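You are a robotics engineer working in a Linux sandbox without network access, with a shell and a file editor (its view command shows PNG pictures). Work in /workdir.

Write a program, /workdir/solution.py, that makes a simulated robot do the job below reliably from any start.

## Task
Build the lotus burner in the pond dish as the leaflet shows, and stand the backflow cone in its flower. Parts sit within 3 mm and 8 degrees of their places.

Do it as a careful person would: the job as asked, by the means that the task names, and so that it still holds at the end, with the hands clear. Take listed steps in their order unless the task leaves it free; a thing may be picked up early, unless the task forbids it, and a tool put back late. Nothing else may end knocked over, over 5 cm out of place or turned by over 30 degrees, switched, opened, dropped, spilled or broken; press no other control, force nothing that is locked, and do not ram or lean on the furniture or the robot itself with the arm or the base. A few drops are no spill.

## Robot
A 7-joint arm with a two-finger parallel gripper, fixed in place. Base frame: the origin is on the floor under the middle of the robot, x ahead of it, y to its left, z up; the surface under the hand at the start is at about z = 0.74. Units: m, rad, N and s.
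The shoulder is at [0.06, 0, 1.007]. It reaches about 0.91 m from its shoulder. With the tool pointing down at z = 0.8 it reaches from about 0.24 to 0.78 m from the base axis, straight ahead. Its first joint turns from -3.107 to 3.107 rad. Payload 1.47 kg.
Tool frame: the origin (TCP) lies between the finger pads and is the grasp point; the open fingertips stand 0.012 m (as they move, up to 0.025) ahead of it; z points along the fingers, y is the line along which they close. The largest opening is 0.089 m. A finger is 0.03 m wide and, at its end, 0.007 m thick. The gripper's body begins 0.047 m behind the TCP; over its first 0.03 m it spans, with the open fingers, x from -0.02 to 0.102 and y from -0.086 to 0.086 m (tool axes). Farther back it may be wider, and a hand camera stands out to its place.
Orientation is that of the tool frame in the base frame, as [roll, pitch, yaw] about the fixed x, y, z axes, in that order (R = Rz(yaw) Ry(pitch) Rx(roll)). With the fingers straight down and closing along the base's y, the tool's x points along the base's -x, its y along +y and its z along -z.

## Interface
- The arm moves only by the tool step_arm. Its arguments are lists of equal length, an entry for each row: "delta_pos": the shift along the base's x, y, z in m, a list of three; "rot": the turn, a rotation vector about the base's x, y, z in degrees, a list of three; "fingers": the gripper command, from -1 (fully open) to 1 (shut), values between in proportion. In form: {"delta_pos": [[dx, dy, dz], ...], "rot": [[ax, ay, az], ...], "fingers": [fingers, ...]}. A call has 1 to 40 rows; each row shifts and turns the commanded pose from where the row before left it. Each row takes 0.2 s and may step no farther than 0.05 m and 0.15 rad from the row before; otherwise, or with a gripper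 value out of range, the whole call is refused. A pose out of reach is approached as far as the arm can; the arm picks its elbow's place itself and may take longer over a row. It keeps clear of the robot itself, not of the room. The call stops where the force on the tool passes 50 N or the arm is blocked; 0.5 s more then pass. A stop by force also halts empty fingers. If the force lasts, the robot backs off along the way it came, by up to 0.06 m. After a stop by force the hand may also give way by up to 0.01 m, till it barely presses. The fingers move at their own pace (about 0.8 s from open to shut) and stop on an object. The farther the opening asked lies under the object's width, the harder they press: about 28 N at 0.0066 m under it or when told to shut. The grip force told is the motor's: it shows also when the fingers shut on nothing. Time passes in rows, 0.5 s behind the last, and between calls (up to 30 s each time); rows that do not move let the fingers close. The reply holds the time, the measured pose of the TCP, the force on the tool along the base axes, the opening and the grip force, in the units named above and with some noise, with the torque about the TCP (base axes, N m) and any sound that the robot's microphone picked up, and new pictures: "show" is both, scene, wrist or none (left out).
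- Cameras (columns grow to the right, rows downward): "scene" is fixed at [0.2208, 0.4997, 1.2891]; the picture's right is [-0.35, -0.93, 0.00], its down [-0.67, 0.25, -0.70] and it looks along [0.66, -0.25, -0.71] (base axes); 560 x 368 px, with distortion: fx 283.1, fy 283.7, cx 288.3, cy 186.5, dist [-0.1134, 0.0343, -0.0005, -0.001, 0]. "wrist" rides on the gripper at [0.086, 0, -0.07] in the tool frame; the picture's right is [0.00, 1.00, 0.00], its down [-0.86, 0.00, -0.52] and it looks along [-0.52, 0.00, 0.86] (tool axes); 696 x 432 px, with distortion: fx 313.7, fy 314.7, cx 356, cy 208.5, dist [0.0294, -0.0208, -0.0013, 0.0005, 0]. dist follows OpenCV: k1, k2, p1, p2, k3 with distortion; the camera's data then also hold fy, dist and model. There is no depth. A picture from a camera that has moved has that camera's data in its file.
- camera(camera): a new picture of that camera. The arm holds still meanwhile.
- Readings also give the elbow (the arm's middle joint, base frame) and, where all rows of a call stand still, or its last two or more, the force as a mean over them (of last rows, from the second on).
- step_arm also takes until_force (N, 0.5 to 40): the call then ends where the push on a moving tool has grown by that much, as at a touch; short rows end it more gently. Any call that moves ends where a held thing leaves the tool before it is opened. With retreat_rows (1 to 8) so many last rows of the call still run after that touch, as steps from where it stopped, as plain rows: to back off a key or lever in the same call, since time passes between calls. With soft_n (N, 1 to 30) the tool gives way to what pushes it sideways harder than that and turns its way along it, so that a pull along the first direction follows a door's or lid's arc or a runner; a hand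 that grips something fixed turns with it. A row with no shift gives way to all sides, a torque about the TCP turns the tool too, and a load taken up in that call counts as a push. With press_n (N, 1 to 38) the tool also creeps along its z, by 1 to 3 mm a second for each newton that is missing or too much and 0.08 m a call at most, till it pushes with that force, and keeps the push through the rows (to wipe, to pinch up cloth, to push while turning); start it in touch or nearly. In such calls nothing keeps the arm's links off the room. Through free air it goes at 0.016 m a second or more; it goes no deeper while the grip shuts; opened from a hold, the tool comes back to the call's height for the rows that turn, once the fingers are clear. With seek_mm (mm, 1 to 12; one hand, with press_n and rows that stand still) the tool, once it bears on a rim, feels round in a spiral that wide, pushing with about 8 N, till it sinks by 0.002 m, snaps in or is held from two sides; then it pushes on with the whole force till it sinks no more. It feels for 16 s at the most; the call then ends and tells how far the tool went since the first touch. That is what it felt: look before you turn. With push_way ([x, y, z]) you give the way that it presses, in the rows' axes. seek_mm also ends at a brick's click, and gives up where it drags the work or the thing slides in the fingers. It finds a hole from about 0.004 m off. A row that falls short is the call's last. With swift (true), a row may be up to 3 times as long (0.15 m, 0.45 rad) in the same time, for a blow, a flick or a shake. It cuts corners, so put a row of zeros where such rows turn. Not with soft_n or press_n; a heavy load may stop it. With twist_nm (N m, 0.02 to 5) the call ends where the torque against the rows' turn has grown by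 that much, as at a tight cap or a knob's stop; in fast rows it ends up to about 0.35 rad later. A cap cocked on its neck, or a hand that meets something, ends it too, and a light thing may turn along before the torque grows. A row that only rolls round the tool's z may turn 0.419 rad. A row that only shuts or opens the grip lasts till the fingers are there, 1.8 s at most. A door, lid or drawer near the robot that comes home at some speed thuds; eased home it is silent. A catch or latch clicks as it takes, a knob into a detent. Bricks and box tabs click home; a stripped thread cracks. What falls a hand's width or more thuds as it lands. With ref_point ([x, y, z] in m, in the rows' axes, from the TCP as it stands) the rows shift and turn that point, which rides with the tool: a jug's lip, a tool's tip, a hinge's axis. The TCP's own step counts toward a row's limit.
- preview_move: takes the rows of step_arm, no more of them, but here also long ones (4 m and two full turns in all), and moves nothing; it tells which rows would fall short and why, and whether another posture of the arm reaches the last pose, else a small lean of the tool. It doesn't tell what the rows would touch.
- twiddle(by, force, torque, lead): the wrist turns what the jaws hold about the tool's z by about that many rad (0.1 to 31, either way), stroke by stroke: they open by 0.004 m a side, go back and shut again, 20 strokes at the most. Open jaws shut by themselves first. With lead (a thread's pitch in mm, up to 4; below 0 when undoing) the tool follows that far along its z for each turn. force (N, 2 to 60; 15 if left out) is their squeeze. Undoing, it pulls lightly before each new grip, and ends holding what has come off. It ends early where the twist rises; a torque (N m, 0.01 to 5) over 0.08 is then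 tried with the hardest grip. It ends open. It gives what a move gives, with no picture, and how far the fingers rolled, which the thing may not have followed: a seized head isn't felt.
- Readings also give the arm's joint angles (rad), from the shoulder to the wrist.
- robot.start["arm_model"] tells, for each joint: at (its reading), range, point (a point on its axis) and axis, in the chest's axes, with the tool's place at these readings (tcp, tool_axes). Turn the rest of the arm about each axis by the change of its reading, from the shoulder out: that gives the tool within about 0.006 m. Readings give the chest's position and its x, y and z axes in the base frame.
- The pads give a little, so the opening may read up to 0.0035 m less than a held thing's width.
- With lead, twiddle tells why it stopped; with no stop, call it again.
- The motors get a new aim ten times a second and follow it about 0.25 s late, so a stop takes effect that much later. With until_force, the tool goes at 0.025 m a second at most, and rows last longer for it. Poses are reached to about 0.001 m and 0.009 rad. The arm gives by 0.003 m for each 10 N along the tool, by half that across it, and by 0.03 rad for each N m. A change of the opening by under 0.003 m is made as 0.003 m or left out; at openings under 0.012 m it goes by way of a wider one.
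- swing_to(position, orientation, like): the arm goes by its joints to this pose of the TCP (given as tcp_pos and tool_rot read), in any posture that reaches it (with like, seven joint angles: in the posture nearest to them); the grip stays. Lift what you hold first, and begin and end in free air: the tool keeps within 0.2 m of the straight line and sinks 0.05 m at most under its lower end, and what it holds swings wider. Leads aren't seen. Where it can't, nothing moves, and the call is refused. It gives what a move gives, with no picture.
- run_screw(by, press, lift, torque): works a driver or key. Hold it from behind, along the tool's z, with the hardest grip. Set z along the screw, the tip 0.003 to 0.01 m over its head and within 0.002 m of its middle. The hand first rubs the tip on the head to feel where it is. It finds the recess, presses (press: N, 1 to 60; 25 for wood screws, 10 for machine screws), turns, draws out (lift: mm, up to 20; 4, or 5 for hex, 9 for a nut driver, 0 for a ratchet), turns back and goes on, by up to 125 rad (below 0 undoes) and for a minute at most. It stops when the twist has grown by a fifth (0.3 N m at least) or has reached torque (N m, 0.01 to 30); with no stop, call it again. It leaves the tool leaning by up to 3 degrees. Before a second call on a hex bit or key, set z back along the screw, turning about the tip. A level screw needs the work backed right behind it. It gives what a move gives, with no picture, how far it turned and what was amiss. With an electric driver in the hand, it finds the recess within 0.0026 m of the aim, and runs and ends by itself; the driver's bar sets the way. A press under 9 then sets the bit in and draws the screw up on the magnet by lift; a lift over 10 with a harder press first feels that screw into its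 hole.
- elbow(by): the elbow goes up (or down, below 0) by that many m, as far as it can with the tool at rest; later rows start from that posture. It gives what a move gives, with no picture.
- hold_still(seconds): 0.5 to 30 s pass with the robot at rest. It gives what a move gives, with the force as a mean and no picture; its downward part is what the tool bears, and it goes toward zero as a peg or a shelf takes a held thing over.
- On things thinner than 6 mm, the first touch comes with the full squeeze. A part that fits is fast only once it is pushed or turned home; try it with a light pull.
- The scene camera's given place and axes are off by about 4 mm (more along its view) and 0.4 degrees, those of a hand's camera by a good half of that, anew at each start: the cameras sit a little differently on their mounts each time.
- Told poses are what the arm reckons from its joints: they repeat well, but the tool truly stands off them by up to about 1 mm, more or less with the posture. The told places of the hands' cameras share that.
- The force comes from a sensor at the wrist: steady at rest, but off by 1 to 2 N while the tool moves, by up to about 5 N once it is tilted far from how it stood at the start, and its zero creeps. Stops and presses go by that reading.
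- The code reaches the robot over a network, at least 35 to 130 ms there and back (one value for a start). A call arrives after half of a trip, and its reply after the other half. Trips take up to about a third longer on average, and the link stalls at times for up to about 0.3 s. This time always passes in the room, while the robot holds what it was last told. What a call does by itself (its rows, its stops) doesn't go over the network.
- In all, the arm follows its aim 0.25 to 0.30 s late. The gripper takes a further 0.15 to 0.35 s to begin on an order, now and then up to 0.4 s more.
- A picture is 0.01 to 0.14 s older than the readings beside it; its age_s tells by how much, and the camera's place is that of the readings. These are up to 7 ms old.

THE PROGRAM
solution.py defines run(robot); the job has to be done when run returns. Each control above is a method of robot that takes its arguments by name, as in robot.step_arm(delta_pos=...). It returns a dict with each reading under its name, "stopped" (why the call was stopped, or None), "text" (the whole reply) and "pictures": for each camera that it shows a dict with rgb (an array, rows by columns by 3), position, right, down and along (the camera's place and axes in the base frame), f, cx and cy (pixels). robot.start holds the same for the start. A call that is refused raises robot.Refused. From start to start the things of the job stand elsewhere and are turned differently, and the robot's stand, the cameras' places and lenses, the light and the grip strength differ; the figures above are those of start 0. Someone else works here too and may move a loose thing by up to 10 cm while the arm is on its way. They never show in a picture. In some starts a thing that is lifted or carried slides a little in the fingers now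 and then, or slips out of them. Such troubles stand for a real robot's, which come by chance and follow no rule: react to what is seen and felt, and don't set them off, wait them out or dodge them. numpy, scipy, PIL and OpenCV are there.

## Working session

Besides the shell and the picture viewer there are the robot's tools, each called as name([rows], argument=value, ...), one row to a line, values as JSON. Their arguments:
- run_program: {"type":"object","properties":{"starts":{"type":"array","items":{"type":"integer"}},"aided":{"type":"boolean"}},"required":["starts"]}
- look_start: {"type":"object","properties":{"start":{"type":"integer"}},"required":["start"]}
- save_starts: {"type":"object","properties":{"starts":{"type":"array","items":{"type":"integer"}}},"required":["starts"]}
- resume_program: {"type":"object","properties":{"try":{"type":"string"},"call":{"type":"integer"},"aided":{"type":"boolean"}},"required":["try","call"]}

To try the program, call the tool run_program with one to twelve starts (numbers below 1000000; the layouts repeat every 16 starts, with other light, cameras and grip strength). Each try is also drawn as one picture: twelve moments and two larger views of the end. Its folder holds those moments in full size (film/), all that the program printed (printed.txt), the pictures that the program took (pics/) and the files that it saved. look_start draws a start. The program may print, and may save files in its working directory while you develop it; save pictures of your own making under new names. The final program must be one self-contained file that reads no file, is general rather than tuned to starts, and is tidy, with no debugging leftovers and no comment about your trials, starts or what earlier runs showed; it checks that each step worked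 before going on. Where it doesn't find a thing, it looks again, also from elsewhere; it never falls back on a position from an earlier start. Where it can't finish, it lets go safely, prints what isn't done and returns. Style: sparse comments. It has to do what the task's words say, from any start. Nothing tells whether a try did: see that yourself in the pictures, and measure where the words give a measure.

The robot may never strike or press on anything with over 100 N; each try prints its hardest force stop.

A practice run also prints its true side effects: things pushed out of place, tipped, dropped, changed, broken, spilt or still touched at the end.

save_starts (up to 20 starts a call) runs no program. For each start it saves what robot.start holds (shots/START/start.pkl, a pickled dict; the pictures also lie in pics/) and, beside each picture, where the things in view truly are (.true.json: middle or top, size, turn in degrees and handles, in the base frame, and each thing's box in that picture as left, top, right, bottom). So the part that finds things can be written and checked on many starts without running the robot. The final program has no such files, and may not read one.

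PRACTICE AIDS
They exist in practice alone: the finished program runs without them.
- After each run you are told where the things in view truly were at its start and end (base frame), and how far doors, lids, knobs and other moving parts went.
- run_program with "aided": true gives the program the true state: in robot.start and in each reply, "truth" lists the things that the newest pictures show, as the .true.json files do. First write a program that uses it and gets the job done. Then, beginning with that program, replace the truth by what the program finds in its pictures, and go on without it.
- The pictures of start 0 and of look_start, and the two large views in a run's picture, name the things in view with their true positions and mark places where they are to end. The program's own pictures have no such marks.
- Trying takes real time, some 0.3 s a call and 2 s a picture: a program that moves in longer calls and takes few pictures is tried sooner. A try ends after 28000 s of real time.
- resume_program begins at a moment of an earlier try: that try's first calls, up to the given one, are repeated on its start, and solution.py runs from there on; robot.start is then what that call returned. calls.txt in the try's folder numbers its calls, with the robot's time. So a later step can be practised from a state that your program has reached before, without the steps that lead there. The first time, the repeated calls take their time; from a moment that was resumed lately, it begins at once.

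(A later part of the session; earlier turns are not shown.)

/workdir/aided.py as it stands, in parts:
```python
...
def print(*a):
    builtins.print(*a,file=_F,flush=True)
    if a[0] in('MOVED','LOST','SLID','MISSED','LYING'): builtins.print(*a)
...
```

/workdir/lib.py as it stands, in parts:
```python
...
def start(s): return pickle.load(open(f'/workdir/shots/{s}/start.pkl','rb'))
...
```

run_program(starts=[3,6,7,8,9,10,12,13,15,17,30,20], aided=true)

```text
start 3: the program ran to its end; ended at 286 s after 200 calls; force stops 0; side effects: none; picture: runs/011_start3/film.png
truly, at the start (base frame, m): pond dish middle [0.589, 0.19, 0.757], turned -147.0 degrees; short stem middle [0.618, 0.423, 0.775], turned -92.0 degrees; large lotus leaf middle [0.522, 0.0, 0.754], turned -18.0 degrees; medium stem middle [0.623, 0.558, 0.79], turned -92.0 degrees; medium lotus leaf middle [0.583, -0.12, 0.754], turned 116.0 degrees; long stem middle [0.616, 0.378, 0.805], turned -92.0 degrees; small lotus leaf middle [0.7, -0.084, 0.754], turned -146.0 degrees; extra long stem middle [0.622, 0.513, 0.82], turned -92.0 degrees; lotus flower middle [0.609, -0.036, 0.758], turned 139.0 degrees; lotus bud middle [0.5, 0.446, 0.78], turned 61.0 degrees; backflow cone middle [0.462, -0.122, 0.757], turned 48.0 degrees
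truly, at the end (base frame, m): pond dish middle [0.589, 0.19, 0.757], turned -147.0 degrees; short stem middle [0.544, 0.204, 0.789], turned -14.0 degrees; large lotus leaf middle [0.544, 0.204, 0.818], turned 4.0 degrees; medium stem middle [0.671, 0.029, 0.746], turned -35.0 degrees; medium lotus leaf middle [0.548, 0.126, 0.771], turned -96.0 degrees; long stem middle [0.6, 0.149, 0.819], turned -111.0 degrees; small lotus leaf middle [0.6, 0.149, 0.878], turned -115.0 degrees; extra long stem middle [0.63, 0.182, 0.834], turned -81.0 degrees; lotus flower middle [0.63, 0.183, 0.912], turned 172.0 degrees; lotus bud middle [0.624, 0.232, 0.8], turned -54.0 degrees; backflow cone middle [0.629, 0.182, 0.933], turned 82.0 degrees; stem rack middle [0.62, 0.468, 0.75], turned -92.0 degrees
MOVED short stem [0.546, 0.205, 0.801] -14.0 -> [0.544 0.204 0.789] -14.0 0 t 41.4
MOVED large leaf [0.545, 0.204, 0.863] 4.0 -> [0.544 0.204 0.818] 4.0 0 t 65.7
MOVED medium stem [0.623, 0.556, 0.948] -91.0 -> [0.581 0.135 0.8  ] -91.0 0 t 94.4
SLID medium leaf [-0.9  1.9  1.6] 11
MOVED medium stem [0.582, 0.134, 0.8] -91.0 -> [0.671 0.029 0.746] -35.0 90 t 121.6
MOVED medium leaf [0.581, 0.136, 0.86] 143.0 -> [0.548 0.126 0.771] -96.0 56 t 121.6
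MOVED long stem [0.599, 0.149, 0.864] -111.0 -> [0.6   0.149 0.819] -111.0 0 t 144.9
MOVED small leaf [0.6, 0.148, 0.924] -115.0 -> [0.6   0.149 0.878] -115.0 0 t 168.1
MOVED extra long stem [0.629, 0.18, 0.879] -79.0 -> [0.63  0.182 0.834] -79.0 0 t 194.3
MOVED flower [0.631, 0.181, 0.957] 160.0 -> [0.63  0.183 0.912] 160.0 0 t 220.6
SLID bud [2.4 0.1 0.9] 7
MOVED bud [0.624, 0.23, 0.814] -61.0 -> [0.624 0.232 0.8  ] -54.0 0 t 250.4
MOVED cone [0.629, 0.181, 0.979] 82.0 -> [0.629 0.182 0.933] 82.0 0 t 285.1

start 6: the program ran to its end; ended at 297 s after 210 calls; force stops 0; side effects: none; picture: runs/011_start6/film.png
truly, at the start (base frame, m): pond dish middle [0.697, 0.059, 0.757], turned -8.0 degrees; short stem middle [0.606, 0.328, 0.775], turned -90.0 degrees; large lotus leaf middle [0.643, -0.234, 0.754], turned 82.0 degrees; medium stem middle [0.606, 0.463, 0.79], turned -90.0 degrees; medium lotus leaf middle [0.514, -0.021, 0.754], turned 134.0 degrees; long stem middle [0.605, 0.283, 0.805], turned -90.0 degrees; small lotus leaf middle [0.515, 0.199, 0.754], turned 101.0 degrees; extra long stem middle [0.606, 0.418, 0.82], turned -90.0 degrees; lotus flower middle [0.409, -0.063, 0.758], turned 180.0 degrees; lotus bud middle [0.462, 0.39, 0.78], turned 175.0 degrees; backflow cone middle [0.714, -0.149, 0.757], turned -172.0 degrees; stem rack middle [0.606, 0.373, 0.75], turned -90.0 degrees
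truly, at the end (base frame, m): pond dish middle [0.697, 0.059, 0.757], turned -8.0 degrees; large lotus leaf middle [0.722, 0.019, 0.818], turned 107.0 degrees; medium stem middle [0.882, 0.036, 0.746], turned -36.0 degrees; medium lotus leaf middle [0.84, 0.017, 0.755], turned 175.0 degrees; long stem middle [0.715, 0.097, 0.819], turned -109.0 degrees; small lotus leaf middle [0.715, 0.097, 0.878], turned 86.0 degrees; extra long stem middle [0.671, 0.092, 0.834], turned -128.0 degrees; lotus flower middle [0.671, 0.092, 0.912], turned -161.0 degrees; lotus bud middle [0.643, 0.051, 0.8], turned -144.0 degrees; backflow cone middle [0.671, 0.093, 0.933], turned -145.0 degrees; stem rack middle [0.606, 0.372, 0.75], turned -90.0 degrees
MOVED short stem [0.721, 0.021, 0.834] -20.0 -> [0.722 0.02  0.789] -19.0 0 t 41.3
MOVED large leaf [0.723, 0.021, 0.833] 105.0 -> [0.722 0.019 0.818] 107.0 1 t 65.8
MOVED medium stem [0.748, 0.064, 0.818] -90.0 -> [0.887 0.03  0.746] -30.0 90 t 93.4
MOVED medium stem [0.887, 0.03, 0.746] -30.0 -> [0.906 0.019 0.746] 150.0 90 t 97.0
MOVED medium stem [0.906, 0.019, 0.746] 150.0 -> [0.882 0.036 0.746] -36.0 90 t 121.8
MOVED medium leaf [0.906, 0.019, 0.872] 139.0 -> [0.84  0.017 0.755] 175.0 56 t 121.8
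MOVED long stem [0.714, 0.098, 0.863] -109.0 -> [0.715 0.097 0.819] -109.0 0 t 150.1
MOVED small leaf [0.715, 0.098, 0.923] 86.0 -> [0.715 0.097 0.878] 86.0 0 t 179.0
MOVED extra long stem [0.67, 0.093, 0.879] -128.0 -> [0.671 0.092 0.834] -128.0 0 t 205.5
MOVED flower [0.67, 0.092, 0.957] -161.0 -> [0.672 0.093 0.912] -161.0 0 t 234.2
MOVED bud [0.642, 0.052, 0.846] -144.0 -> [0.643 0.051 0.8  ] -144.0 0 t 263.9
MOVED cone [0.672, 0.094, 0.978] -146.0 -> [0.671 0.093 0.933] -145.0 0 t 296.1

start 7: the program ran to its end; ended at 301 s after 195 calls; force stops 0; side effects: none; picture: runs/011_start7/film.png
truly, at the start (base frame, m): pond dish middle [0.527, -0.009, 0.757], turned 136.0 degrees; short stem middle [0.627, 0.246, 0.775], turned -85.0 degrees; large lotus leaf middle [0.517, -0.42, 0.754], turned -159.0 degrees; medium stem middle [0.616, 0.38, 0.79], turned -85.0 degrees; medium lotus leaf middle [0.634, -0.378, 0.754], turned -102.0 degrees; long stem middle [0.63, 0.201, 0.805], turned -85.0 degrees; small lotus leaf middle [0.771, -0.094, 0.754], turned -81.0 degrees; extra long stem middle [0.619, 0.336, 0.82], turned -85.0 degrees; lotus flower middle [0.662, -0.205, 0.758], turned -108.0 degrees; lotus bud middle [0.468, 0.197, 0.78], turned 102.0 degrees; backflow cone middle [0.582, -0.189, 0.757], turned 172.0 degrees
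truly, at the end (base frame, m): pond dish middle [0.527, -0.009, 0.757], turned 136.0 degrees; short stem middle [0.531, 0.038, 0.789], turned -7.0 degrees; large lotus leaf middle [0.531, 0.038, 0.818], turned -112.0 degrees; medium stem middle [0.492, 0.016, 0.804], turned 2.0 degrees; medium lotus leaf middle [0.492, 0.016, 0.848], turned -67.0 degrees; long stem middle [0.49, -0.029, 0.819], turned 172.0 degrees; small lotus leaf middle [0.49, -0.029, 0.878], turned -60.0 degrees; extra long stem middle [0.529, -0.05, 0.834], turned -143.0 degrees; lotus flower middle [0.529, -0.05, 0.912], turned -95.0 degrees; lotus bud middle [0.576, -0.033, 0.8], turned -148.0 degrees; backflow cone middle [0.528, -0.05, 0.933], turned -174.0 degrees
MOVED short stem [0.53, 0.037, 0.801] -5.0 -> [0.531 0.038 0.789] -7.0 0 t 44.8
MOVED large leaf [0.53, 0.038, 0.863] -112.0 -> [0.531 0.038 0.818] -112.0 0 t 74.1
MOVED medium stem [0.49, 0.014, 0.849] 2.0 -> [0.491 0.016 0.804] 2.0 0 t 103.6
MOVED medium leaf [0.489, 0.015, 0.893] -67.0 -> [0.491 0.016 0.848] -67.0 0 t 132.4
MOVED long stem [0.489, -0.03, 0.864] 172.0 -> [ 0.49  -0.028  0.819] 172.0 0 t 161.0
MOVED small leaf [0.49, -0.03, 0.924] -59.0 -> [ 0.49  -0.029  0.878] -60.0 0 t 188.2
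MOVED extra long stem [0.527, -0.05, 0.879] -142.0 -> [ 0.529 -0.051  0.834] -142.0 0 t 214.2
MOVED flower [0.528, -0.051, 0.957] -95.0 -> [ 0.529 -0.05   0.912] -95.0 0 t 236.2
MOVED bud [0.574, -0.034, 0.844] -148.0 -> [ 0.576 -0.033  0.8  ] -148.0 0 t 265.7
MOVED cone [0.528, -0.051, 0.977] -174.0 -> [ 0.528 -0.05   0.933] -174.0 0 t 299.4

start 8: the program ran to its end; ended at 281 s after 198 calls; force stops 0; side effects: none; picture: runs/011_start8/film.png
truly, at the start (base frame, m): pond dish middle [0.661, 0.147, 0.757], turned -86.0 degrees; short stem middle [0.587, 0.369, 0.775], turned -105.0 degrees; large lotus leaf middle [0.389, -0.135, 0.754], turned 177.0 degrees; medium stem middle [0.623, 0.499, 0.79], turned -105.0 degrees; medium lotus leaf middle [0.607, -0.289, 0.754], turned 32.0 degrees; long stem middle [0.575, 0.325, 0.805], turned -105.0 degrees; small lotus leaf middle [0.729, -0.003, 0.754], turned 180.0 degrees; extra long stem middle [0.611, 0.456, 0.82], turned -105.0 degrees; lotus flower middle [0.597, -0.112, 0.758], turned 29.0 degrees; lotus bud middle [0.73, 0.292, 0.78], turned 157.0 degrees; backflow cone middle [0.681, 0.018, 0.757], turned -98.0 degrees; stem rack middle [0.599, 0.412, 0.75], turned -105.0 degrees
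truly, at the end (base frame, m): pond dish middle [0.661, 0.147, 0.757], turned -86.0 degrees; short stem middle [0.628, 0.115, 0.789], turned -10.0 degrees; large lotus leaf middle [0.628, 0.115, 0.818], turned -149.0 degrees; medium lotus leaf middle [0.672, 0.104, 0.848], turned 69.0 degrees; long stem middle [0.702, 0.137, 0.819], turned -86.0 degrees; small lotus leaf middle [0.703, 0.137, 0.878], turned -168.0 degrees; extra long stem middle [0.688, 0.179, 0.834], turned 151.0 degrees; lotus flower middle [0.689, 0.179, 0.912], turned 57.0 degrees; lotus bud middle [0.641, 0.198, 0.8], turned 153.0 degrees; backflow cone middle [0.69, 0.179, 0.933], turned -3.0 degrees; leaflet middle [0.897, 0.379, 0.873], turned -92.0 degrees; stem rack middle [0.599, 0.412, 0.75], turned -105.0 degrees
MOVED short stem [0.63, 0.116, 0.803] -9.0 -> [0.628 0.115 0.789] -10.0 0 t 41.3
MOVED large leaf [0.629, 0.115, 0.864] -149.0 -> [0.628 0.114 0.818] -149.0 1 t 67.8
MOVED medium stem [0.673, 0.103, 0.817] -105.0 -> [0.671 0.105 0.804] -113.0 0 t 95.6
MOVED medium leaf [0.67, 0.104, 0.893] 69.0 -> [0.672 0.104 0.848] 69.0 1 t 121.3
MOVED long stem [0.701, 0.137, 0.863] -86.0 -> [0.702 0.137 0.819] -86.0 0 t 148.4
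MOVED small leaf [0.702, 0.136, 0.923] -168.0 -> [0.703 0.137 0.878] -168.0 0 t 174.2
MOVED extra long stem [0.686, 0.18, 0.879] 151.0 -> [0.688 0.179 0.834] 151.0 0 t 200.5
MOVED flower [0.686, 0.178, 0.957] 57.0 -> [0.689 0.18  0.912] 57.0 1 t 227.7
MOVED bud [0.641, 0.198, 0.845] 153.0 -> [0.641 0.198 0.8  ] 153.0 0 t 250.6
MOVED cone [0.689, 0.179, 0.978] -3.0 -> [0.69  0.179 0.933] -3.0 1 t 280.4

start 9: the program ran to its end; ended at 288 s after 194 calls; force stops 0; side effects: none; picture: runs/011_start9/film.png
truly, at the start (base frame, m): pond dish middle [0.549, -0.013, 0.757], turned 53.0 degrees; short stem middle [0.626, 0.219, 0.775], turned -92.0 degrees; large lotus leaf middle [0.715, -0.278, 0.754], turned -175.0 degrees; medium stem middle [0.631, 0.354, 0.79], turned -92.0 degrees; medium lotus leaf middle [0.818, -0.074, 0.754], turned 79.0 degrees; long stem middle [0.625, 0.174, 0.805], turned -92.0 degrees; small lotus leaf middle [0.692, -0.354, 0.754], turned 92.0 degrees; extra long stem middle [0.629, 0.309, 0.82], turned -92.0 degrees; lotus flower middle [0.516, -0.445, 0.758], turned -111.0 degrees; lotus bud middle [0.443, 0.17, 0.78], turned 46.0 degrees; backflow cone middle [0.504, -0.188, 0.757], turned 94.0 degrees
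truly, at the end (base frame, m): pond dish middle [0.549, -0.013, 0.757], turned 53.0 degrees; large lotus leaf middle [0.595, -0.011, 0.818], turned -113.0 degrees; medium stem middle [0.569, 0.025, 0.804], turned -80.0 degrees; medium lotus leaf middle [0.57, 0.025, 0.848], turned 87.0 degrees; long stem middle [0.525, 0.021, 0.819], turned -106.0 degrees; small lotus leaf middle [0.525, 0.022, 0.878], turned 124.0 degrees; extra long stem middle [0.508, -0.02, 0.834], turned -63.0 degrees; lotus flower middle [0.509, -0.02, 0.912], turned -69.0 degrees; lotus bud middle [0.53, -0.064, 0.8], turned 34.0 degrees; backflow cone middle [0.509, -0.021, 0.933], turned 115.0 degrees; stem rack middle [0.628, 0.264, 0.75], turned -92.0 degrees
MOVED short stem [0.595, -0.01, 0.833] -14.0 -> [ 0.595 -0.011  0.789] -14.0 0 t 41.9
MOVED large leaf [0.594, -0.01, 0.864] -113.0 -> [ 0.595 -0.011  0.818] -113.0 0 t 70.7
MOVED medium stem [0.569, 0.025, 0.849] -81.0 -> [0.569 0.025 0.804] -81.0 0 t 97.9
MOVED medium leaf [0.569, 0.025, 0.893] 87.0 -> [0.569 0.025 0.848] 87.0 0 t 123.7
MOVED long stem [0.524, 0.02, 0.864] -106.0 -> [0.525 0.021 0.819] -106.0 0 t 149.1
MOVED small leaf [0.525, 0.021, 0.923] 124.0 -> [0.525 0.022 0.878] 124.0 0 t 179.7
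MOVED extra long stem [0.507, -0.019, 0.878] -63.0 -> [ 0.508 -0.02   0.834] -63.0 0 t 206.2
MOVED flower [0.507, -0.019, 0.957] -69.0 -> [ 0.509 -0.02   0.912] -69.0 1 t 236.1
MOVED bud [0.53, -0.064, 0.846] 34.0 -> [ 0.53  -0.064  0.8  ] 34.0 0 t 264.4
MOVED cone [0.509, -0.02, 0.977] 114.0 -> [ 0.509 -0.021  0.933] 115.0 1 t 286.4

start 10: the program ran to its end; ended at 297 s after 199 calls; force stops 0; side effects: none; picture: runs/011_start10/film.png
truly, at the start (base frame, m): pond dish middle [0.638, 0.128, 0.757], turned -122.0 degrees; short stem middle [0.625, 0.351, 0.775], turned -86.0 degrees; large lotus leaf middle [0.829, -0.134, 0.754], turned 39.0 degrees; medium stem middle [0.615, 0.486, 0.79], turned -86.0 degrees; medium lotus leaf middle [0.558, -0.221, 0.754], turned 23.0 degrees; long stem middle [0.628, 0.307, 0.805], turned -86.0 degrees; small lotus leaf middle [0.634, -0.219, 0.754], turned -66.0 degrees; extra long stem middle [0.618, 0.441, 0.82], turned -86.0 degrees; lotus flower middle [0.553, -0.295, 0.758], turned 166.0 degrees; lotus bud middle [0.44, 0.417, 0.78], turned 50.0 degrees; backflow cone middle [0.457, 0.029, 0.757], turned -99.0 degrees
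truly, at the end (base frame, m): pond dish middle [0.638, 0.128, 0.757], turned -122.0 degrees; short stem middle [0.591, 0.122, 0.789], turned 0.0 degrees; large lotus leaf middle [0.592, 0.122, 0.818], turned 25.0 degrees; medium lotus leaf middle [0.621, 0.088, 0.848], turned 76.0 degrees; long stem middle [0.665, 0.096, 0.819], turned -105.0 degrees; small lotus leaf middle [0.665, 0.096, 0.878], turned -37.0 degrees; extra long stem middle [0.679, 0.139, 0.834], turned -52.0 degrees; lotus flower middle [0.679, 0.139, 0.912], turned -152.0 degrees; lotus bud middle [0.652, 0.181, 0.8], turned -21.0 degrees; backflow cone middle [0.68, 0.139, 0.933], turned -91.0 degrees; stem rack middle [0.622, 0.396, 0.75], turned -86.0 degrees; leaflet middle [0.909, 0.426, 0.873], turned -91.0 degrees
MOVED short stem [0.593, 0.123, 0.802] -7.0 -> [0.592 0.122 0.789] -1.0 0 t 46.1
MOVED large leaf [0.592, 0.123, 0.833] 23.0 -> [0.592 0.122 0.818] 25.0 0 t 70.2
MOVED medium stem [0.622, 0.088, 0.816] 62.0 -> [0.621 0.088 0.804] 65.0 0 t 99.0
MOVED medium leaf [0.62, 0.088, 0.893] 76.0 -> [0.621 0.088 0.848] 76.0 0 t 133.9
MOVED long stem [0.664, 0.096, 0.864] -105.0 -> [0.665 0.096 0.819] -105.0 0 t 159.7
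MOVED small leaf [0.664, 0.096, 0.923] -37.0 -> [0.665 0.096 0.878] -37.0 0 t 186.9
MOVED extra long stem [0.677, 0.139, 0.879] -51.0 -> [0.679 0.139 0.834] -52.0 0 t 211.2
SLID flower [ 0.5 -1.8  1. ] 4
MOVED flower [0.679, 0.138, 0.958] -152.0 -> [0.679 0.138 0.912] -152.0 0 t 239.0
MOVED bud [0.651, 0.179, 0.845] -20.0 -> [0.652 0.181 0.8  ] -21.0 0 t 265.2
MOVED cone [0.678, 0.139, 0.978] -91.0 -> [0.68  0.139 0.933] -91.0 1 t 295.7

start 12: the program ran to its end; ended at 279 s after 196 calls; force stops 0; side effects: none; picture: runs/011_start12/film.png
truly, at the start (base frame, m): pond dish middle [0.601, 0.122, 0.757], turned 133.0 degrees; short stem middle [0.615, 0.351, 0.775], turned -91.0 degrees; large lotus leaf middle [0.715, -0.121, 0.754], turned 100.0 degrees; medium stem middle [0.617, 0.486, 0.79], turned -91.0 degrees; medium lotus leaf middle [0.497, -0.109, 0.754], turned -84.0 degrees; long stem middle [0.614, 0.306, 0.805], turned -91.0 degrees; small lotus leaf middle [0.787, 0.097, 0.754], turned -166.0 degrees; extra long stem middle [0.616, 0.441, 0.82], turned -91.0 degrees; lotus flower middle [0.617, -0.144, 0.758], turned -159.0 degrees; lotus bud middle [0.703, 0.304, 0.78], turned -79.0 degrees; backflow cone middle [0.717, -0.182, 0.757], turned -19.0 degrees; stem rack middle [0.616, 0.396, 0.75], turned -91.0 degrees
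truly, at the end (base frame, m): pond dish middle [0.601, 0.122, 0.757], turned 133.0 degrees; large lotus leaf middle [0.607, 0.168, 0.818], turned 168.0 degrees; medium stem middle [0.566, 0.149, 0.804], turned -35.0 degrees; medium lotus leaf middle [0.566, 0.15, 0.848], turned -55.0 degrees; long stem middle [0.563, 0.105, 0.819], turned -28.0 degrees; small lotus leaf middle [0.563, 0.105, 0.878], turned -163.0 degrees; extra long stem middle [0.597, 0.082, 0.834], turned -161.0 degrees; lotus flower middle [0.594, 0.084, 0.912], turned -137.0 degrees; lotus bud middle [0.648, 0.095, 0.8], turned 64.0 degrees; backflow cone middle [0.593, 0.085, 0.933], turned -18.0 degrees; stem rack middle [0.616, 0.396, 0.75], turned -91.0 degrees
MOVED short stem [0.607, 0.167, 0.802] -8.0 -> [0.607 0.168 0.789] -13.0 0 t 42.1
MOVED large leaf [0.608, 0.167, 0.864] 168.0 -> [0.607 0.168 0.818] 168.0 0 t 67.3
MOVED medium stem [0.566, 0.147, 0.849] -36.0 -> [0.566 0.149 0.804] -36.0 0 t 95.4
MOVED medium leaf [0.566, 0.149, 0.894] -54.0 -> [0.566 0.15  0.848] -54.0 1 t 122.6
MOVED long stem [0.562, 0.104, 0.863] -28.0 -> [0.563 0.105 0.819] -28.0 0 t 149.3
MOVED small leaf [0.563, 0.103, 0.924] -163.0 -> [0.563 0.105 0.878] -163.0 0 t 174.0
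MOVED extra long stem [0.6, 0.081, 0.879] -161.0 -> [0.6   0.081 0.834] -161.0 0 t 198.3
MOVED flower [0.6, 0.081, 0.957] -136.0 -> [0.601 0.08  0.912] -136.0 1 t 223.5
MOVED bud [0.646, 0.096, 0.845] 64.0 -> [0.648 0.095 0.8  ] 64.0 0 t 249.5
MOVED extra long stem [0.6, 0.08, 0.834] -161.0 -> [0.596 0.08  0.834] -161.0 3 t 256.6
MOVED flower [0.601, 0.08, 0.912] -136.0 -> [0.592 0.08  0.912] -137.0 3 t 256.6
MOVED flower [0.593, 0.081, 0.912] -137.0 -> [0.594 0.084 0.912] -137.0 3 t 278.3
MOVED cone [0.594, 0.084, 0.939] -19.0 -> [0.593 0.085 0.933] -18.0 3 t 278.3

start 13: the program crashed; ended at 291 s after 197 calls; force stops 0; side effects: lotus cone is still touched; picture: runs/011_start13/film.png
truly, at the start (base frame, m): pond dish middle [0.628, 0.215, 0.757], turned -84.0 degrees; short stem middle [0.532, 0.467, 0.775], turned -97.0 degrees; large lotus leaf middle [0.459, 0.013, 0.754], turned 91.0 degrees; medium stem middle [0.548, 0.601, 0.79], turned -97.0 degrees; medium lotus leaf middle [0.643, -0.083, 0.754], turned 99.0 degrees; long stem middle [0.527, 0.423, 0.805], turned -97.0 degrees; small lotus leaf middle [0.756, -0.066, 0.754], turned 79.0 degrees; extra long stem middle [0.543, 0.557, 0.82], turned -97.0 degrees; lotus flower middle [0.543, 0.001, 0.758], turned -107.0 degrees; lotus bud middle [0.46, 0.282, 0.78], turned 85.0 degrees; backflow cone middle [0.573, -0.058, 0.757], turned -12.0 degrees
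truly, at the end (base frame, m): pond dish middle [0.628, 0.215, 0.757], turned -84.0 degrees; short stem middle [0.596, 0.182, 0.789], turned -4.0 degrees; large lotus leaf middle [0.596, 0.182, 0.818], turned 108.0 degrees; medium stem middle [0.64, 0.173, 0.804], turned 48.0 degrees; medium lotus leaf middle [0.64, 0.174, 0.848], turned 124.0 degrees; long stem middle [0.669, 0.206, 0.819], turned -100.0 degrees; small lotus leaf middle [0.67, 0.206, 0.878], turned 103.0 degrees; extra long stem middle [0.654, 0.248, 0.834], turned 157.0 degrees; lotus flower middle [0.654, 0.248, 0.912], turned -84.0 degrees; lotus bud middle [0.607, 0.265, 0.8], turned 36.0 degrees; backflow cone middle [0.578, -0.027, 0.974], turned -13.0 degrees
MOVED short stem [0.595, 0.183, 0.834] -4.0 -> [0.596 0.182 0.789] -4.0 0 t 44.6
MOVED large leaf [0.597, 0.182, 0.863] 108.0 -> [0.596 0.182 0.818] 108.0 0 t 71.9
MOVED medium stem [0.641, 0.174, 0.817] 46.0 -> [0.64  0.173 0.804] 48.0 0 t 103.0
MOVED medium leaf [0.64, 0.173, 0.894] 124.0 -> [0.64  0.174 0.848] 124.0 1 t 132.9
MOVED long stem [0.669, 0.206, 0.864] -100.0 -> [0.669 0.206 0.819] -100.0 0 t 156.5
MOVED small leaf [0.667, 0.206, 0.924] 103.0 -> [0.67  0.206 0.878] 103.0 0 t 182.5
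MOVED extra long stem [0.652, 0.246, 0.88] 157.0 -> [0.654 0.248 0.834] 157.0 1 t 213.6
MOVED flower [0.653, 0.248, 0.957] -84.0 -> [0.654 0.248 0.912] -84.0 0 t 244.0
MOVED bud [0.607, 0.265, 0.846] 36.0 -> [0.607 0.265 0.8  ] 36.0 0 t 272.7
Traceback (most recent call last):
  File "solution.py", line 392, in run
    if not s.job(name,on): break
           ~~~~~^^^^^^^^^
  File "solution.py", line 372, in job
    s.move(aim(0.02),hold=2); s.settle(aim(0.02))
                              ~~~~~~~~^^^^^^^^^^^
  File "solution.py", line 305, in settle
    s.rows([(s.pos+e,s.rot)],hold=2)
    ~~~~~~^^^^^^^^^^^^^^^^^^^^^^^^^^
  File "solution.py", line 289, in rows
    r=s.r.step_arm(delta_pos=dp[i:i+40],rot=dr[i:i+40],fingers=[s.f]*len(dp[i:i+40]),**kw); s.take(r)
Refused: row 1 steps farther than a row can; nothing moved

start 15: the program ran to its end; ended at 288 s after 199 calls; force stops 0; side effects: none; picture: runs/011_start15/film.png
truly, at the start (base frame, m): pond dish middle [0.585, 0.011, 0.757], turned 88.0 degrees; short stem middle [0.511, 0.209, 0.775], turned -89.0 degrees; large lotus leaf middle [0.416, -0.076, 0.754], turned -111.0 degrees; medium stem middle [0.507, 0.344, 0.79], turned -89.0 degrees; medium lotus leaf middle [0.733, -0.162, 0.754], turned 139.0 degrees; long stem middle [0.512, 0.164, 0.805], turned -89.0 degrees; small lotus leaf middle [0.747, -0.055, 0.754], turned -87.0 degrees; extra long stem middle [0.508, 0.299, 0.82], turned -89.0 degrees; lotus flower middle [0.41, -0.293, 0.758], turned 95.0 degrees; lotus bud middle [0.722, 0.095, 0.78], turned 147.0 degrees; backflow cone middle [0.653, -0.199, 0.757], turned 110.0 degrees
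truly, at the end (base frame, m): pond dish middle [0.585, 0.011, 0.757], turned 88.0 degrees; short stem middle [0.622, 0.04, 0.789], turned -9.0 degrees; large lotus leaf middle [0.622, 0.041, 0.818], turned -95.0 degrees; medium stem middle [0.579, 0.054, 0.804], turned -40.0 degrees; medium lotus leaf middle [0.579, 0.055, 0.848], turned 160.0 degrees; long stem middle [0.545, 0.025, 0.819], turned -63.0 degrees; small lotus leaf middle [0.545, 0.025, 0.878], turned -70.0 degrees; extra long stem middle [0.555, -0.018, 0.834], turned 168.0 degrees; lotus flower middle [0.555, -0.017, 0.912], turned -138.0 degrees; lotus bud middle [0.599, -0.041, 0.8], turned -86.0 degrees; backflow cone middle [0.555, -0.017, 0.933], turned 126.0 degrees; stem rack middle [0.509, 0.254, 0.75], turned -89.0 degrees
MOVED short stem [0.62, 0.039, 0.833] -10.0 -> [0.622 0.04  0.789] -10.0 0 t 44.0
MOVED large leaf [0.621, 0.039, 0.863] -95.0 -> [0.622 0.041 0.818] -95.0 0 t 70.4
MOVED medium stem [0.578, 0.053, 0.849] -41.0 -> [0.579 0.054 0.804] -40.0 0 t 95.2
MOVED medium leaf [0.578, 0.054, 0.894] 160.0 -> [0.579 0.055 0.848] 160.0 1 t 122.1
MOVED long stem [0.545, 0.025, 0.864] -65.0 -> [0.545 0.025 0.819] -65.0 0 t 145.1
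MOVED small leaf [0.545, 0.024, 0.924] -79.0 -> [0.545 0.025 0.878] -79.0 0 t 171.2
MOVED extra long stem [0.555, -0.018, 0.879] 156.0 -> [ 0.555 -0.018  0.834] 156.0 0 t 199.3
MOVED flower [0.555, -0.017, 0.957] 133.0 -> [ 0.555 -0.018  0.912] 133.0 1 t 226.3
MOVED bud [0.597, -0.04, 0.845] -86.0 -> [ 0.599 -0.041  0.8  ] -86.0 0 t 256.8
MOVED extra long stem [0.555, -0.018, 0.834] 156.0 -> [ 0.554 -0.015  0.834] 168.0 2 t 266.5
MOVED flower [0.555, -0.018, 0.912] 133.0 -> [ 0.554 -0.012  0.912] -138.0 3 t 266.5
MOVED extra long stem [0.554, -0.015, 0.834] 168.0 -> [ 0.555 -0.018  0.834] 168.0 0 t 287.2
MOVED flower [0.554, -0.012, 0.912] -138.0 -> [ 0.555 -0.017  0.912] -138.0 0 t 287.2
MOVED cone [0.554, -0.012, 0.976] 126.0 -> [ 0.555 -0.017  0.933] 126.0 0 t 287.2

start 17: the program ran to its end; ended at 315 s after 208 calls; force stops 0; side effects: none; picture: runs/011_start17/film.png
truly, at the start (base frame, m): pond dish middle [0.588, 0.171, 0.757], turned -4.0 degrees; short stem middle [0.572, 0.454, 0.775], turned -109.0 degrees; large lotus leaf middle [0.673, -0.217, 0.754], turned 69.0 degrees; medium stem middle [0.616, 0.582, 0.79], turned -109.0 degrees; medium lotus leaf middle [0.398, 0.018, 0.754], turned -130.0 degrees; long stem middle [0.558, 0.412, 0.805], turned -109.0 degrees; small lotus leaf middle [0.543, -0.003, 0.754], turned 12.0 degrees; extra long stem middle [0.601, 0.539, 0.82], turned -109.0 degrees; lotus flower middle [0.563, -0.119, 0.758], turned -109.0 degrees; lotus bud middle [0.683, 0.43, 0.78], turned -139.0 degrees; backflow cone middle [0.763, -0.127, 0.757], turned 149.0 degrees
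truly, at the end (base frame, m): pond dish middle [0.588, 0.171, 0.757], turned -4.0 degrees; large lotus leaf middle [0.615, 0.133, 0.818], turned 101.0 degrees; medium stem middle [0.631, 0.175, 0.804], turned 161.0 degrees; medium lotus leaf middle [0.632, 0.175, 0.848], turned -115.0 degrees; long stem middle [0.604, 0.21, 0.819], turned 152.0 degrees; small lotus leaf middle [0.604, 0.21, 0.878], turned 30.0 degrees; extra long stem middle [0.56, 0.202, 0.834], turned -152.0 degrees; lotus flower middle [0.561, 0.202, 0.912], turned -74.0 degrees; lotus bud middle [0.535, 0.158, 0.8], turned -115.0 degrees; backflow cone middle [0.569, 0.2, 0.939], turned 149.0 degrees
MOVED long stem [0.558, 0.412, 0.805] -109.0 -> [0.556 0.412 0.805] -109.0 0 t 29.8
MOVED short stem [0.616, 0.137, 0.803] -137.0 -> [0.615 0.133 0.789] -142.0 0 t 44.8
MOVED large leaf [0.615, 0.133, 0.863] 101.0 -> [0.615 0.133 0.818] 101.0 0 t 75.2
MOVED medium stem [0.63, 0.176, 0.848] 161.0 -> [0.631 0.175 0.804] 161.0 0 t 99.9
MOVED medium leaf [0.63, 0.175, 0.893] -115.0 -> [0.632 0.175 0.848] -115.0 0 t 130.8
MOVED long stem [0.603, 0.209, 0.864] 152.0 -> [0.603 0.21  0.819] 152.0 0 t 160.9
MOVED small leaf [0.602, 0.212, 0.924] 31.0 -> [0.604 0.21  0.878] 30.0 0 t 184.6
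MOVED extra long stem [0.559, 0.202, 0.88] -152.0 -> [0.56  0.202 0.834] -152.0 1 t 213.2
MOVED flower [0.559, 0.203, 0.958] -74.0 -> [0.561 0.201 0.912] -74.0 0 t 248.0
MOVED bud [0.535, 0.159, 0.846] -115.0 -> [0.535 0.158 0.8  ] -115.0 0 t 276.9
MOVED flower [0.562, 0.2, 0.912] -74.0 -> [0.561 0.202 0.912] -74.0 0 t 309.4
MOVED cone [0.57, 0.198, 0.939] 149.0 -> [0.569 0.2   0.939] 149.0 0 t 309.4

start 30: the program ran to its end; ended at 282 s after 198 calls; force stops 0; side effects: none; picture: runs/011_start30/film.png
truly, at the start (base frame, m): pond dish middle [0.619, 0.218, 0.757], turned -85.0 degrees; short stem middle [0.559, 0.427, 0.775], turned -114.0 degrees; large lotus leaf middle [0.424, 0.173, 0.754], turned -45.0 degrees; medium stem middle [0.613, 0.55, 0.79], turned -114.0 degrees; medium lotus leaf middle [0.675, -0.003, 0.754], turned 5.0 degrees; long stem middle [0.54, 0.385, 0.805], turned -114.0 degrees; small lotus leaf middle [0.578, -0.021, 0.754], turned 103.0 degrees; extra long stem middle [0.595, 0.509, 0.82], turned -114.0 degrees; lotus flower middle [0.62, -0.101, 0.758], turned 37.0 degrees; lotus bud middle [0.563, 0.636, 0.78], turned -177.0 degrees
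truly, at the end (base frame, m): pond dish middle [0.619, 0.218, 0.757], turned -85.0 degrees; large lotus leaf middle [0.585, 0.185, 0.818], turned -51.0 degrees; medium lotus leaf middle [0.63, 0.176, 0.848], turned 21.0 degrees; long stem middle [0.66, 0.209, 0.819], turned -114.0 degrees; small lotus leaf middle [0.66, 0.208, 0.878], turned 124.0 degrees; extra long stem middle [0.645, 0.25, 0.834], turned 148.0 degrees; lotus flower middle [0.645, 0.25, 0.912], turned 70.0 degrees; lotus bud middle [0.598, 0.268, 0.8], turned 158.0 degrees; backflow cone middle [0.645, 0.25, 0.933], turned -41.0 degrees; stem rack middle [0.577, 0.468, 0.75], turned -114.0 degrees; leaflet middle [0.898, 0.524, 0.873], turned -89.0 degrees
MOVED short stem [0.586, 0.186, 0.801] -133.0 -> [0.585 0.185 0.789] -133.0 0 t 40.0
MOVED large leaf [0.586, 0.185, 0.864] -51.0 -> [0.585 0.185 0.818] -51.0 0 t 59.6
MOVED medium stem [0.63, 0.176, 0.816] 19.0 -> [0.629 0.176 0.804] 21.0 0 t 86.7
MOVED medium leaf [0.63, 0.177, 0.893] 21.0 -> [0.63  0.176 0.848] 21.0 0 t 120.8
MOVED long stem [0.66, 0.21, 0.864] -114.0 -> [0.66  0.209 0.819] -114.0 0 t 142.9
MOVED small leaf [0.659, 0.209, 0.923] 124.0 -> [0.66  0.208 0.878] 124.0 0 t 168.2
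MOVED extra long stem [0.645, 0.251, 0.878] 148.0 -> [0.645 0.251 0.834] 148.0 0 t 194.9
MOVED flower [0.645, 0.251, 0.956] 70.0 -> [0.645 0.25  0.912] 70.0 0 t 220.3
MOVED bud [0.598, 0.268, 0.845] 158.0 -> [0.598 0.268 0.8  ] 158.0 0 t 249.4
MOVED cone [0.644, 0.251, 0.977] -41.0 -> [0.645 0.25  0.933] -41.0 0 t 280.8

start 20: the program ran to its end; ended at 293 s after 201 calls; force stops 0; side effects: none; picture: runs/011_start20/film.png
truly, at the start (base frame, m): pond dish middle [0.706, 0.09, 0.757], turned -49.0 degrees; short stem middle [0.693, 0.381, 0.775], turned -90.0 degrees; large lotus leaf middle [0.48, 0.133, 0.754], turned 118.0 degrees; medium stem middle [0.692, 0.516, 0.79], turned -90.0 degrees; medium lotus leaf middle [0.605, -0.152, 0.754], turned -180.0 degrees; long stem middle [0.693, 0.336, 0.805], turned -90.0 degrees; small lotus leaf middle [0.683, -0.3, 0.754], turned 40.0 degrees; extra long stem middle [0.692, 0.471, 0.82], turned -90.0 degrees; lotus flower middle [0.675, -0.142, 0.758], turned 94.0 degrees; lotus bud middle [0.469, 0.525, 0.78], turned 145.0 degrees; backflow cone middle [0.627, -0.203, 0.757], turned -168.0 degrees
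truly, at the end (base frame, m): pond dish middle [0.706, 0.09, 0.757], turned -49.0 degrees; large lotus leaf middle [0.699, 0.044, 0.818], turned 105.0 degrees; medium stem middle [0.739, 0.062, 0.804], turned -163.0 degrees; medium lotus leaf middle [0.739, 0.062, 0.848], turned -139.0 degrees; long stem middle [0.745, 0.106, 0.819], turned -29.0 degrees; small lotus leaf middle [0.745, 0.106, 0.878], turned 74.0 degrees; extra long stem middle [0.708, 0.132, 0.834], turned -155.0 degrees; lotus flower middle [0.708, 0.132, 0.912], turned 117.0 degrees; lotus bud middle [0.66, 0.119, 0.8], turned 104.0 degrees; backflow cone middle [0.708, 0.131, 0.933], turned 124.0 degrees; stem rack middle [0.693, 0.426, 0.75], turned -90.0 degrees
MOVED short stem [0.699, 0.044, 0.8] -60.0 -> [0.699 0.044 0.789] -65.0 0 t 42.0
MOVED large leaf [0.699, 0.046, 0.864] 104.0 -> [0.699 0.044 0.818] 104.0 0 t 70.2
MOVED medium stem [0.738, 0.063, 0.849] -164.0 -> [0.739 0.062 0.804] -163.0 0 t 100.2
MOVED medium leaf [0.738, 0.064, 0.894] -139.0 -> [0.739 0.062 0.848] -139.0 0 t 123.1
MOVED long stem [0.744, 0.109, 0.864] -29.0 -> [0.745 0.106 0.819] -29.0 1 t 151.2
MOVED small leaf [0.744, 0.108, 0.923] 74.0 -> [0.745 0.106 0.878] 74.0 1 t 181.1
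MOVED extra long stem [0.708, 0.133, 0.878] -155.0 -> [0.708 0.132 0.834] -155.0 0 t 202.8
MOVED flower [0.709, 0.133, 0.957] 118.0 -> [0.708 0.131 0.912] 118.0 0 t 232.6
MOVED bud [0.659, 0.119, 0.846] 103.0 -> [0.66  0.119 0.8  ] 104.0 0 t 263.1
MOVED cone [0.707, 0.132, 0.978] 124.0 -> [0.708 0.131 0.933] 124.0 0 t 291.7
```

```bash
cd /workdir; grep -n -A9 "PLAN medium stem" runs/011_start3/trace.txt | cut -c1-230; echo; grep -n -A9 "PLAN medium stem" runs/011_start6/trace.txt | cut -c1-230; echo; grep -A9 "PLAN cone" runs/011_start17/trace.txt | cut -c1-230; echo;  grep -A5 "PLAN cone" runs/011_start13/trace.txt | cut -c1-230; grep -h "PLAN bud" runs/01[01]_*/{trace,printed}.txt
```

```text
18:PLAN medium stem lean 48 g [ 7.  0. 21.] yaws [-60.  80.] gaps [14.9  9.2] cost 8.1
19-  inhand grip medium stem [-8.2  0.6 36.5] dz -30.5 tilt 1 open 0.012 t 78.7
20-   text ['out of reach, approached as far as the arm can: row 5 (row 5: the arm is stretched; short by 0.021 m and 0.0 r'] t 81.9 at [0.6019, 0.5622, 0.9785] open 0.012 F [0.1, 0.0, -1.2]
21-  inhand hover medium stem [-8.   0.5 36.7] dz -30.5 tilt 1 open 0.012 t 81.9
22-   text ['stopped in row 15: the force on the tool changed by as much as was asked; the commanded pose now lies on the r'] t 90.8 at [0.5613, 0.14, 0.8305] open 0.012 F [0.1, -0.1, -0.4]
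23-  depth [ 0.6  0.1 -4. ] [0.1, -0.1, -0.4]
24-MOVED medium stem [0.623, 0.556, 0.948] -91.0 -> [0.581 0.135 0.8  ] -91.0 0 t 94.4
25-  result medium stem [ 23.6 -25.9  -4. ] 0
26-PLAN medium leaf lean 0 g [ 0.  0. 13.] yaws [0. 0.] gaps [19.5 21.2] cost 0.0
27-  inhand grip medium leaf [-0.2  1.1 25.3] dz -25.3 tilt 1 open 0.0485 t 107.0

17:PLAN medium stem lean 12 g [ 6.  0. 17.] yaws [ -80. -100.] gaps [15.7  6.1] cost 6.2
18-   text ['out of reach, approached as far as the arm can: row 15 (row 15: the arm is stretched; short by 0.008 m and 0.0'] t 70.7 at [0.6002, 0.4605, 0.9381] open 0.042 F [0.0, 0.1, 0.2]
19-  inhand grip medium stem [ 0.8 -0.3 38.3] dz -37.3 tilt 0 open 0.0115 t 80.2
20-   text ['out of reach, approached as far as the arm can: row 3 (row 3: the arm is stretched; short by 0.024 m and 0.0 r'] t 82.8 at [0.5971, 0.4673, 0.9273] open 0.0115 F [0.0, 0.4, 0.0]
21-  inhand hover medium stem [ 1.  -0.2 37.3] dz -36.3 tilt 0 open 0.0115 t 82.8
22-   text ['stopped in row 7: the force on the tool changed by as much as was asked; the commanded pose now lies on the ro'] t 89.7 at [0.741, 0.0698, 0.855] open 0.0115 F [-0.1, 0.5, 0.6]
23-  depth [ 0.6  0.7 13.7] [-0.1, 0.5, 0.6]
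24-  inhand in medium stem [ 1.2  0.  38.1] dz -37.0 tilt 1 open 0.0115 t 89.7
25-MOVED medium stem [0.748, 0.064, 0.818] -90.0 -> [0.887 0.03  0.746] -30.0 90 t 93.4
26-  result medium stem [147.1 -30.2 -21. ] 90

PLAN cone lean 0 g [-9.  0. 23.] yaws [100.   0.] gaps [17.3  2. ] cost 33.5
   text ['out of reach, approached as far as the arm can: row 14 (row 14: the arm is stretched; short by 0.027 m and 0.1'] t 285.9 at [0.7445, -0.0979, 0.9604] open 0.0452 F [-0.6, -0.1, 0.2]
  inhand grip cone [-10.5   0.1  25.1] dz -25.7 tilt 2 open 0.0133 t 293.1
   text ['out of reach, approached as far as the arm can: row 3 (row 3: the arm is stretched; short by 0.019 m and 0.0 r'] t 295.9 at [0.7612, -0.1174, 0.8847] open 0.0133 F [-0.4, 0.0, 0.5]
  inhand hover cone [-11.    0.9  25.1] dz -25.7 tilt 2 open 0.0133 t 295.9
   text ['stopped in row 10: the force on the tool changed by as much as was asked; the commanded pose now lies on the r'] t 306.0 at [0.5712, 0.2073, 0.9642] open 0.0133 F [-0.8, -0.3, 1.2]
  depth [0.  1.  6.1] [-0.8, -0.3, 1.2]
  inhand in cone [-10.8  -0.2  24.6] dz -25.2 tilt 2 open 0.0133 t 306.0
MOVED flower [0.562, 0.2, 0.912] -74.0 -> [0.561 0.202 0.912] -74.0 0 t 309.4
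MOVED cone [0.57, 0.198, 0.939] 149.0 -> [0.569 0.2   0.939] 149.0 0 t 309.4

PLAN cone lean 0 g [-9.  0. 23.] yaws [0. 0.] gaps [17.3  2. ] cost 32.5
  inhand grip cone [-9.8  0.4 24.9] dz -24.9 tilt 0 open 0.0132 t 285.8
   text ['out of reach, approached as far as the arm can: row 7 (row 7: joint 6, 7 at its end (1 is at the shoulder); sh'] t 289.6 at [0.5809, -0.0587, 1.003] open 0.0132 F [0.6, 0.0, -0.1]
  inhand hover cone [-9.1  0.1 24.9] dz -25.0 tilt 0 open 0.0132 t 289.6
   text ['out of reach, approached as far as the arm can: row 2 (row 2: joint 5, 6, 7 at its end (1 is at the shoulder);'] t 290.8 at [0.5874, -0.0274, 0.9985] open 0.0132 F [0.5, 0.0, -0.1]
PLAN bud lean 36 g [ 0.  0. 13.] yaws [-40. -80.] gaps [44.4 10.6] cost 3.7
PLAN bud lean 36 g [ 0.  0. 13.] yaws [-40. 120.] gaps [44.4  9.1] cost 5.2
PLAN bud lean 48 g [ 0.  0. 13.] yaws [  0. -40.] gaps [43.5 23.7] cost 3.5
PLAN bud lean 48 g [ 0.  0. 13.] yaws [-60.  80.] gaps [18.5 14.9] cost 4.0
PLAN bud lean 48 g [ 0.  0. 13.] yaws [-40.   0.] gaps [43.5 15.5] cost 3.2
PLAN bud lean 48 g [ 0.  0. 13.] yaws [-40. -40.] gaps [43.5 15. ] cost 3.4
PLAN bud lean 48 g [ 0.  0. 13.] yaws [   0. -100.] gaps [43.5 24. ] cost 4.1
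PLAN bud lean 48 g [ 0.  0. 13.] yaws [-40. -40.] gaps [43.5 21.7] cost 3.3
PLAN bud lean 36 g [ 0.  0. 13.] yaws [-40.  40.] gaps [44.4 10.6] cost 3.5
PLAN bud lean 48 g [ 0.  0. 13.] yaws [  0. 140.] gaps [43.5 14.6] cost 5.7
PLAN bud lean 48 g [ 0.  0. 13.] yaws [-40. -40.] gaps [40.5 26.9] cost 3.2
PLAN bud lean 48 g [ 0.  0. 13.] yaws [40. 60.] gaps [43.5 14.7] cost 4.9
PLAN bud lean 48 g [ 0.  0. 13.] yaws [-40. -40.] gaps [43.5 20.5] cost 3.2
PLAN bud lean 48 g [ 0.  0. 13.] yaws [-40. -40.] gaps [43.5 22.2] cost 3.3
PLAN bud lean 36 g [ 0.  0. 13.] yaws [-40.  40.] gaps [44.4 10.6] cost 3.5
PLAN bud lean 48 g [ 0.  0. 13.] yaws [-40. -40.] gaps [43.5 15.2] cost 3.4
PLAN bud lean 48 g [ 0.  0. 13.] yaws [-40. 120.] gaps [43.5 15.3] cost 4.7
```

```bash
cd /workdir && grep -h -A1 "repost" runs/011_*/trace.txt | grep -v "^--" | cut -c1-100 | head -30; grep "posture" runs/011_*/trace.txt | cut -c1-120; head -c 700 runs/011_start13/calls.txt; python -c "
import pickle
s=pickle.load(open('shots/0/start.pkl','rb')); print(s['arm_model'])"
```

```text
repost [-0.672, 0.941, 1.218, 1.218, -0.459, 1.623, -1.838]
  -> [-0.023, 0.6, 0.031, 1.225, 0.307, 1.585, -2.276]
repost [-1.504, 1.421, 1.658, 1.861, -0.681, 1.152, -1.098]
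  -> [-0.415, 0.332, 0.009, 1.84, 0.874, 1.278, -2.129]
repost [1.353, -0.136, -0.881, 2.147, -0.414, 0.731, 0.679]
  -> [0.415, -0.089, 0.023, 2.159, -0.248, 0.691, 0.56]
repost [1.143, -0.122, -0.972, 2.347, -2.328, -0.056, 2.159]
  -> [0.211, -0.127, 0.093, 2.728, -0.075, -0.298, 0.07]
repost [2.597, -0.483, -1.916, 1.428, -0.408, 1.501, -0.812]
  -> [0.347, 0.237, 0.019, 1.445, 0.047, 1.431, -1.11]
repost [1.295, 1.3, -1.475, 1.087, 0.447, 1.597, 1.539]
  -> [0.709, 0.805, -0.033, 1.059, -0.714, 1.695, 2.101]
repost [-0.639, 1.314, 1.517, 1.105, -0.483, 1.623, -1.527]
  -> [-0.003, 0.778, -0.019, 1.087, 0.73, 1.716, -2.128]
repost [1.805, 0.595, -1.321, 2.18, -0.304, 0.244, 1.213]
  -> [0.609, 0.197, -0.003, 2.077, -1.244, 0.628, 1.813]
repost [-1.312, 0.675, 1.393, 2.115, -0.401, 0.471, -0.583]
  -> [-0.031, 0.162, 0.007, 2.073, 0.829, 0.618, -1.431]
repost [2.429, -1.241, -1.834, 0.803, -0.457, 2.136, -2.096]
  -> [-0.26, 0.948, -0.042, 0.789, 0.457, 2.143, -2.574]
repost [1.293, 0.353, -0.918, 2.068, -0.915, 0.412, 1.635]
  -> [0.471, 0.234, -0.007, 2.03, -1.227, 0.62, 1.792]
runs/011_start10/trace.txt:posture [-0.175, -0.278, 0.0, 2.002, -0.002, 1.419, 0.0]
runs/011_start10/trace.txt:end posture [0.176, 0.702, 0.089, 0.81, -0.058, 1.632, 0.026]
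runs/011_start12/trace.txt:posture [0.475, -0.141, 0.0, 1.873, 0.002, 1.408, 0.003]
runs/011_start12/trace.txt:end posture [-0.002, 0.239, 0.176, 1.499, -0.04, 1.405, 0.443]
runs/011_start13/trace.txt:posture [-0.216, -0.267, -0.007, 1.991, -0.003, 1.414, -0.002]
runs/011_start15/trace.txt:posture [-0.433, -0.138, -0.037, 1.868, -0.007, 1.412, 0.005]
runs/011_start15/trace.txt:end posture [0.096, 0.079, -0.127, 1.714, 0.01, 1.347, 0.007]
runs/011_start17/trace.txt:posture [-0.365, -0.213, 0.002, 1.944, 0.003, 1.408, -0.007]
runs/011_start17/trace.txt:end posture [0.347, 0.253, 0.019, 1.335, 0.045, 1.524, -1.105]
runs/011_start20/trace.txt:posture [-0.447, -0.138, -0.026, 1.869, 0.0, 1.41, 0.0]
runs/011_start20/trace.txt:end posture [0.18, 0.986, 0.037, 0.305, -0.03, 1.847, 1.735]
runs/011_start3/trace.txt:posture [-0.346, -0.187, -0.049, 1.916, -0.012, 1.412, 0.007]
runs/011_start3/trace.txt:end posture [0.464, 0.494, -0.23, 1.157, 0.108, 1.501, -0.058]
runs/011_start30/trace.txt:posture [0.288, -0.234, 0.014, 1.965, 0.0, 1.414, 0.002]
runs/011_start30/trace.txt:end posture [0.311, 0.75, 0.223, 0.735, -0.154, 1.67, 0.056]
runs/011_start6/trace.txt:posture [0.532, -0.136, -0.052, 1.864, -0.01, 1.415, 0.01]
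runs/011_start6/trace.txt:end posture [0.178, 0.6, -0.047, 0.974, 0.028, 1.566, -0.009]
runs/011_start7/trace.txt:posture [0.325, -0.232, -0.007, 1.962, 0.003, 1.408, -0.002]
runs/011_start7/trace.txt:end posture [0.113, -0.003, -0.223, 1.812, 0.0, 1.328, 0.0]
runs/011_start8/trace.txt:posture [0.445, -0.18, -0.03, 1.911, -0.005, 1.41, 0.007]
runs/011_start8/trace.txt:end posture [0.229, 0.969, 0.243, 0.375, -0.208, 1.803, 0.042]
runs/011_start9/trace.txt:posture [-0.578, -0.14, 0.096, 1.869, 0.01, 1.412, -0.009]
runs/011_start9/trace.txt:end posture [0.136, -0.072, -0.175, 1.885, -0.009, 1.33, 0.002]
1 1.2 s step_arm
2 4.7 s swing_to
3 8.5 s step_arm
4 8.6 s camera
5 11.7 s step_arm
6 11.8 s camera
7 14.6 s step_arm
8 14.7 s camera
9 20.2 s step_arm
10 20.3 s camera
11 23.1 s step_arm
12 25.1 s step_arm
13 25.2 s camera
14 26.7 s step_arm
15 26.8 s camera
16 28.1 s step_arm
17 33.4 s step_arm
18 33.5 s camera
19 34.7 s step_arm
20 36.0 s step_arm
21 37.2 s step_arm
22 38.4 s step_arm
23 41.6 s step_arm
24 42.8 s step_arm
25 44.6 s step_arm
26 44.7 s camera
27 47.5 s step_arm
28 47.6 s camera
29 49.2 s step_arm
30 51.3 s step_arm
31 52.5 s step_arm
32 53.8 s step_arm
33 53.9 s camera
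34 55.9 s step_arm
35 56.0 s camera
36 57.2 s step_arm
37 60.3 s step_arm
38 60.4 s camera
39 61.7 s step_{'at': [1.46625, 1.0849, -2.01219, 2.15112, 0.92904, 1.63101, 2.32443], 'range': [[-3.05433, 3.05433], [-2.02458, 2.05949], [-3.05433, 3.05433], [-0.05236, 3.15905], [-3.05433, 3.05433], [-1.65806, 3.10669], [-3.05433, 3.05433]], 'point': [[0.06, 0.0, 0.0], [0.06, 0.0, 0.0], [0.087, 0.2577, 0.1368], [0.1331, 0.2423, 0.1567], [0.4107, 0.0379, 0.2235], [0.4107, 0.0379, 0.2235], [0.4628, -0.0175, 0.1265]], 'axis': [[0.0, 0.0, 1.0], [-0.9945, 0.1043, 0.0], [0.0922, 0.8795, 0.467], [0.469, 0.3753, -0.7995], [0.684, -0.727, 0.0599], [0.7283, 0.6852, 0.0002], [-0.0001, 0.0004, -1.0]], 'slides': [False, False, False, False, False, False, False], 'tcp': [0.4628, -0.0174, -0.0233], 'tool_axes': [[-1.0, -0.0012, 0.0001], [-0.0012, 1.0, 0.0004], [-0.0001, 0.0004, -1.0]]}
```

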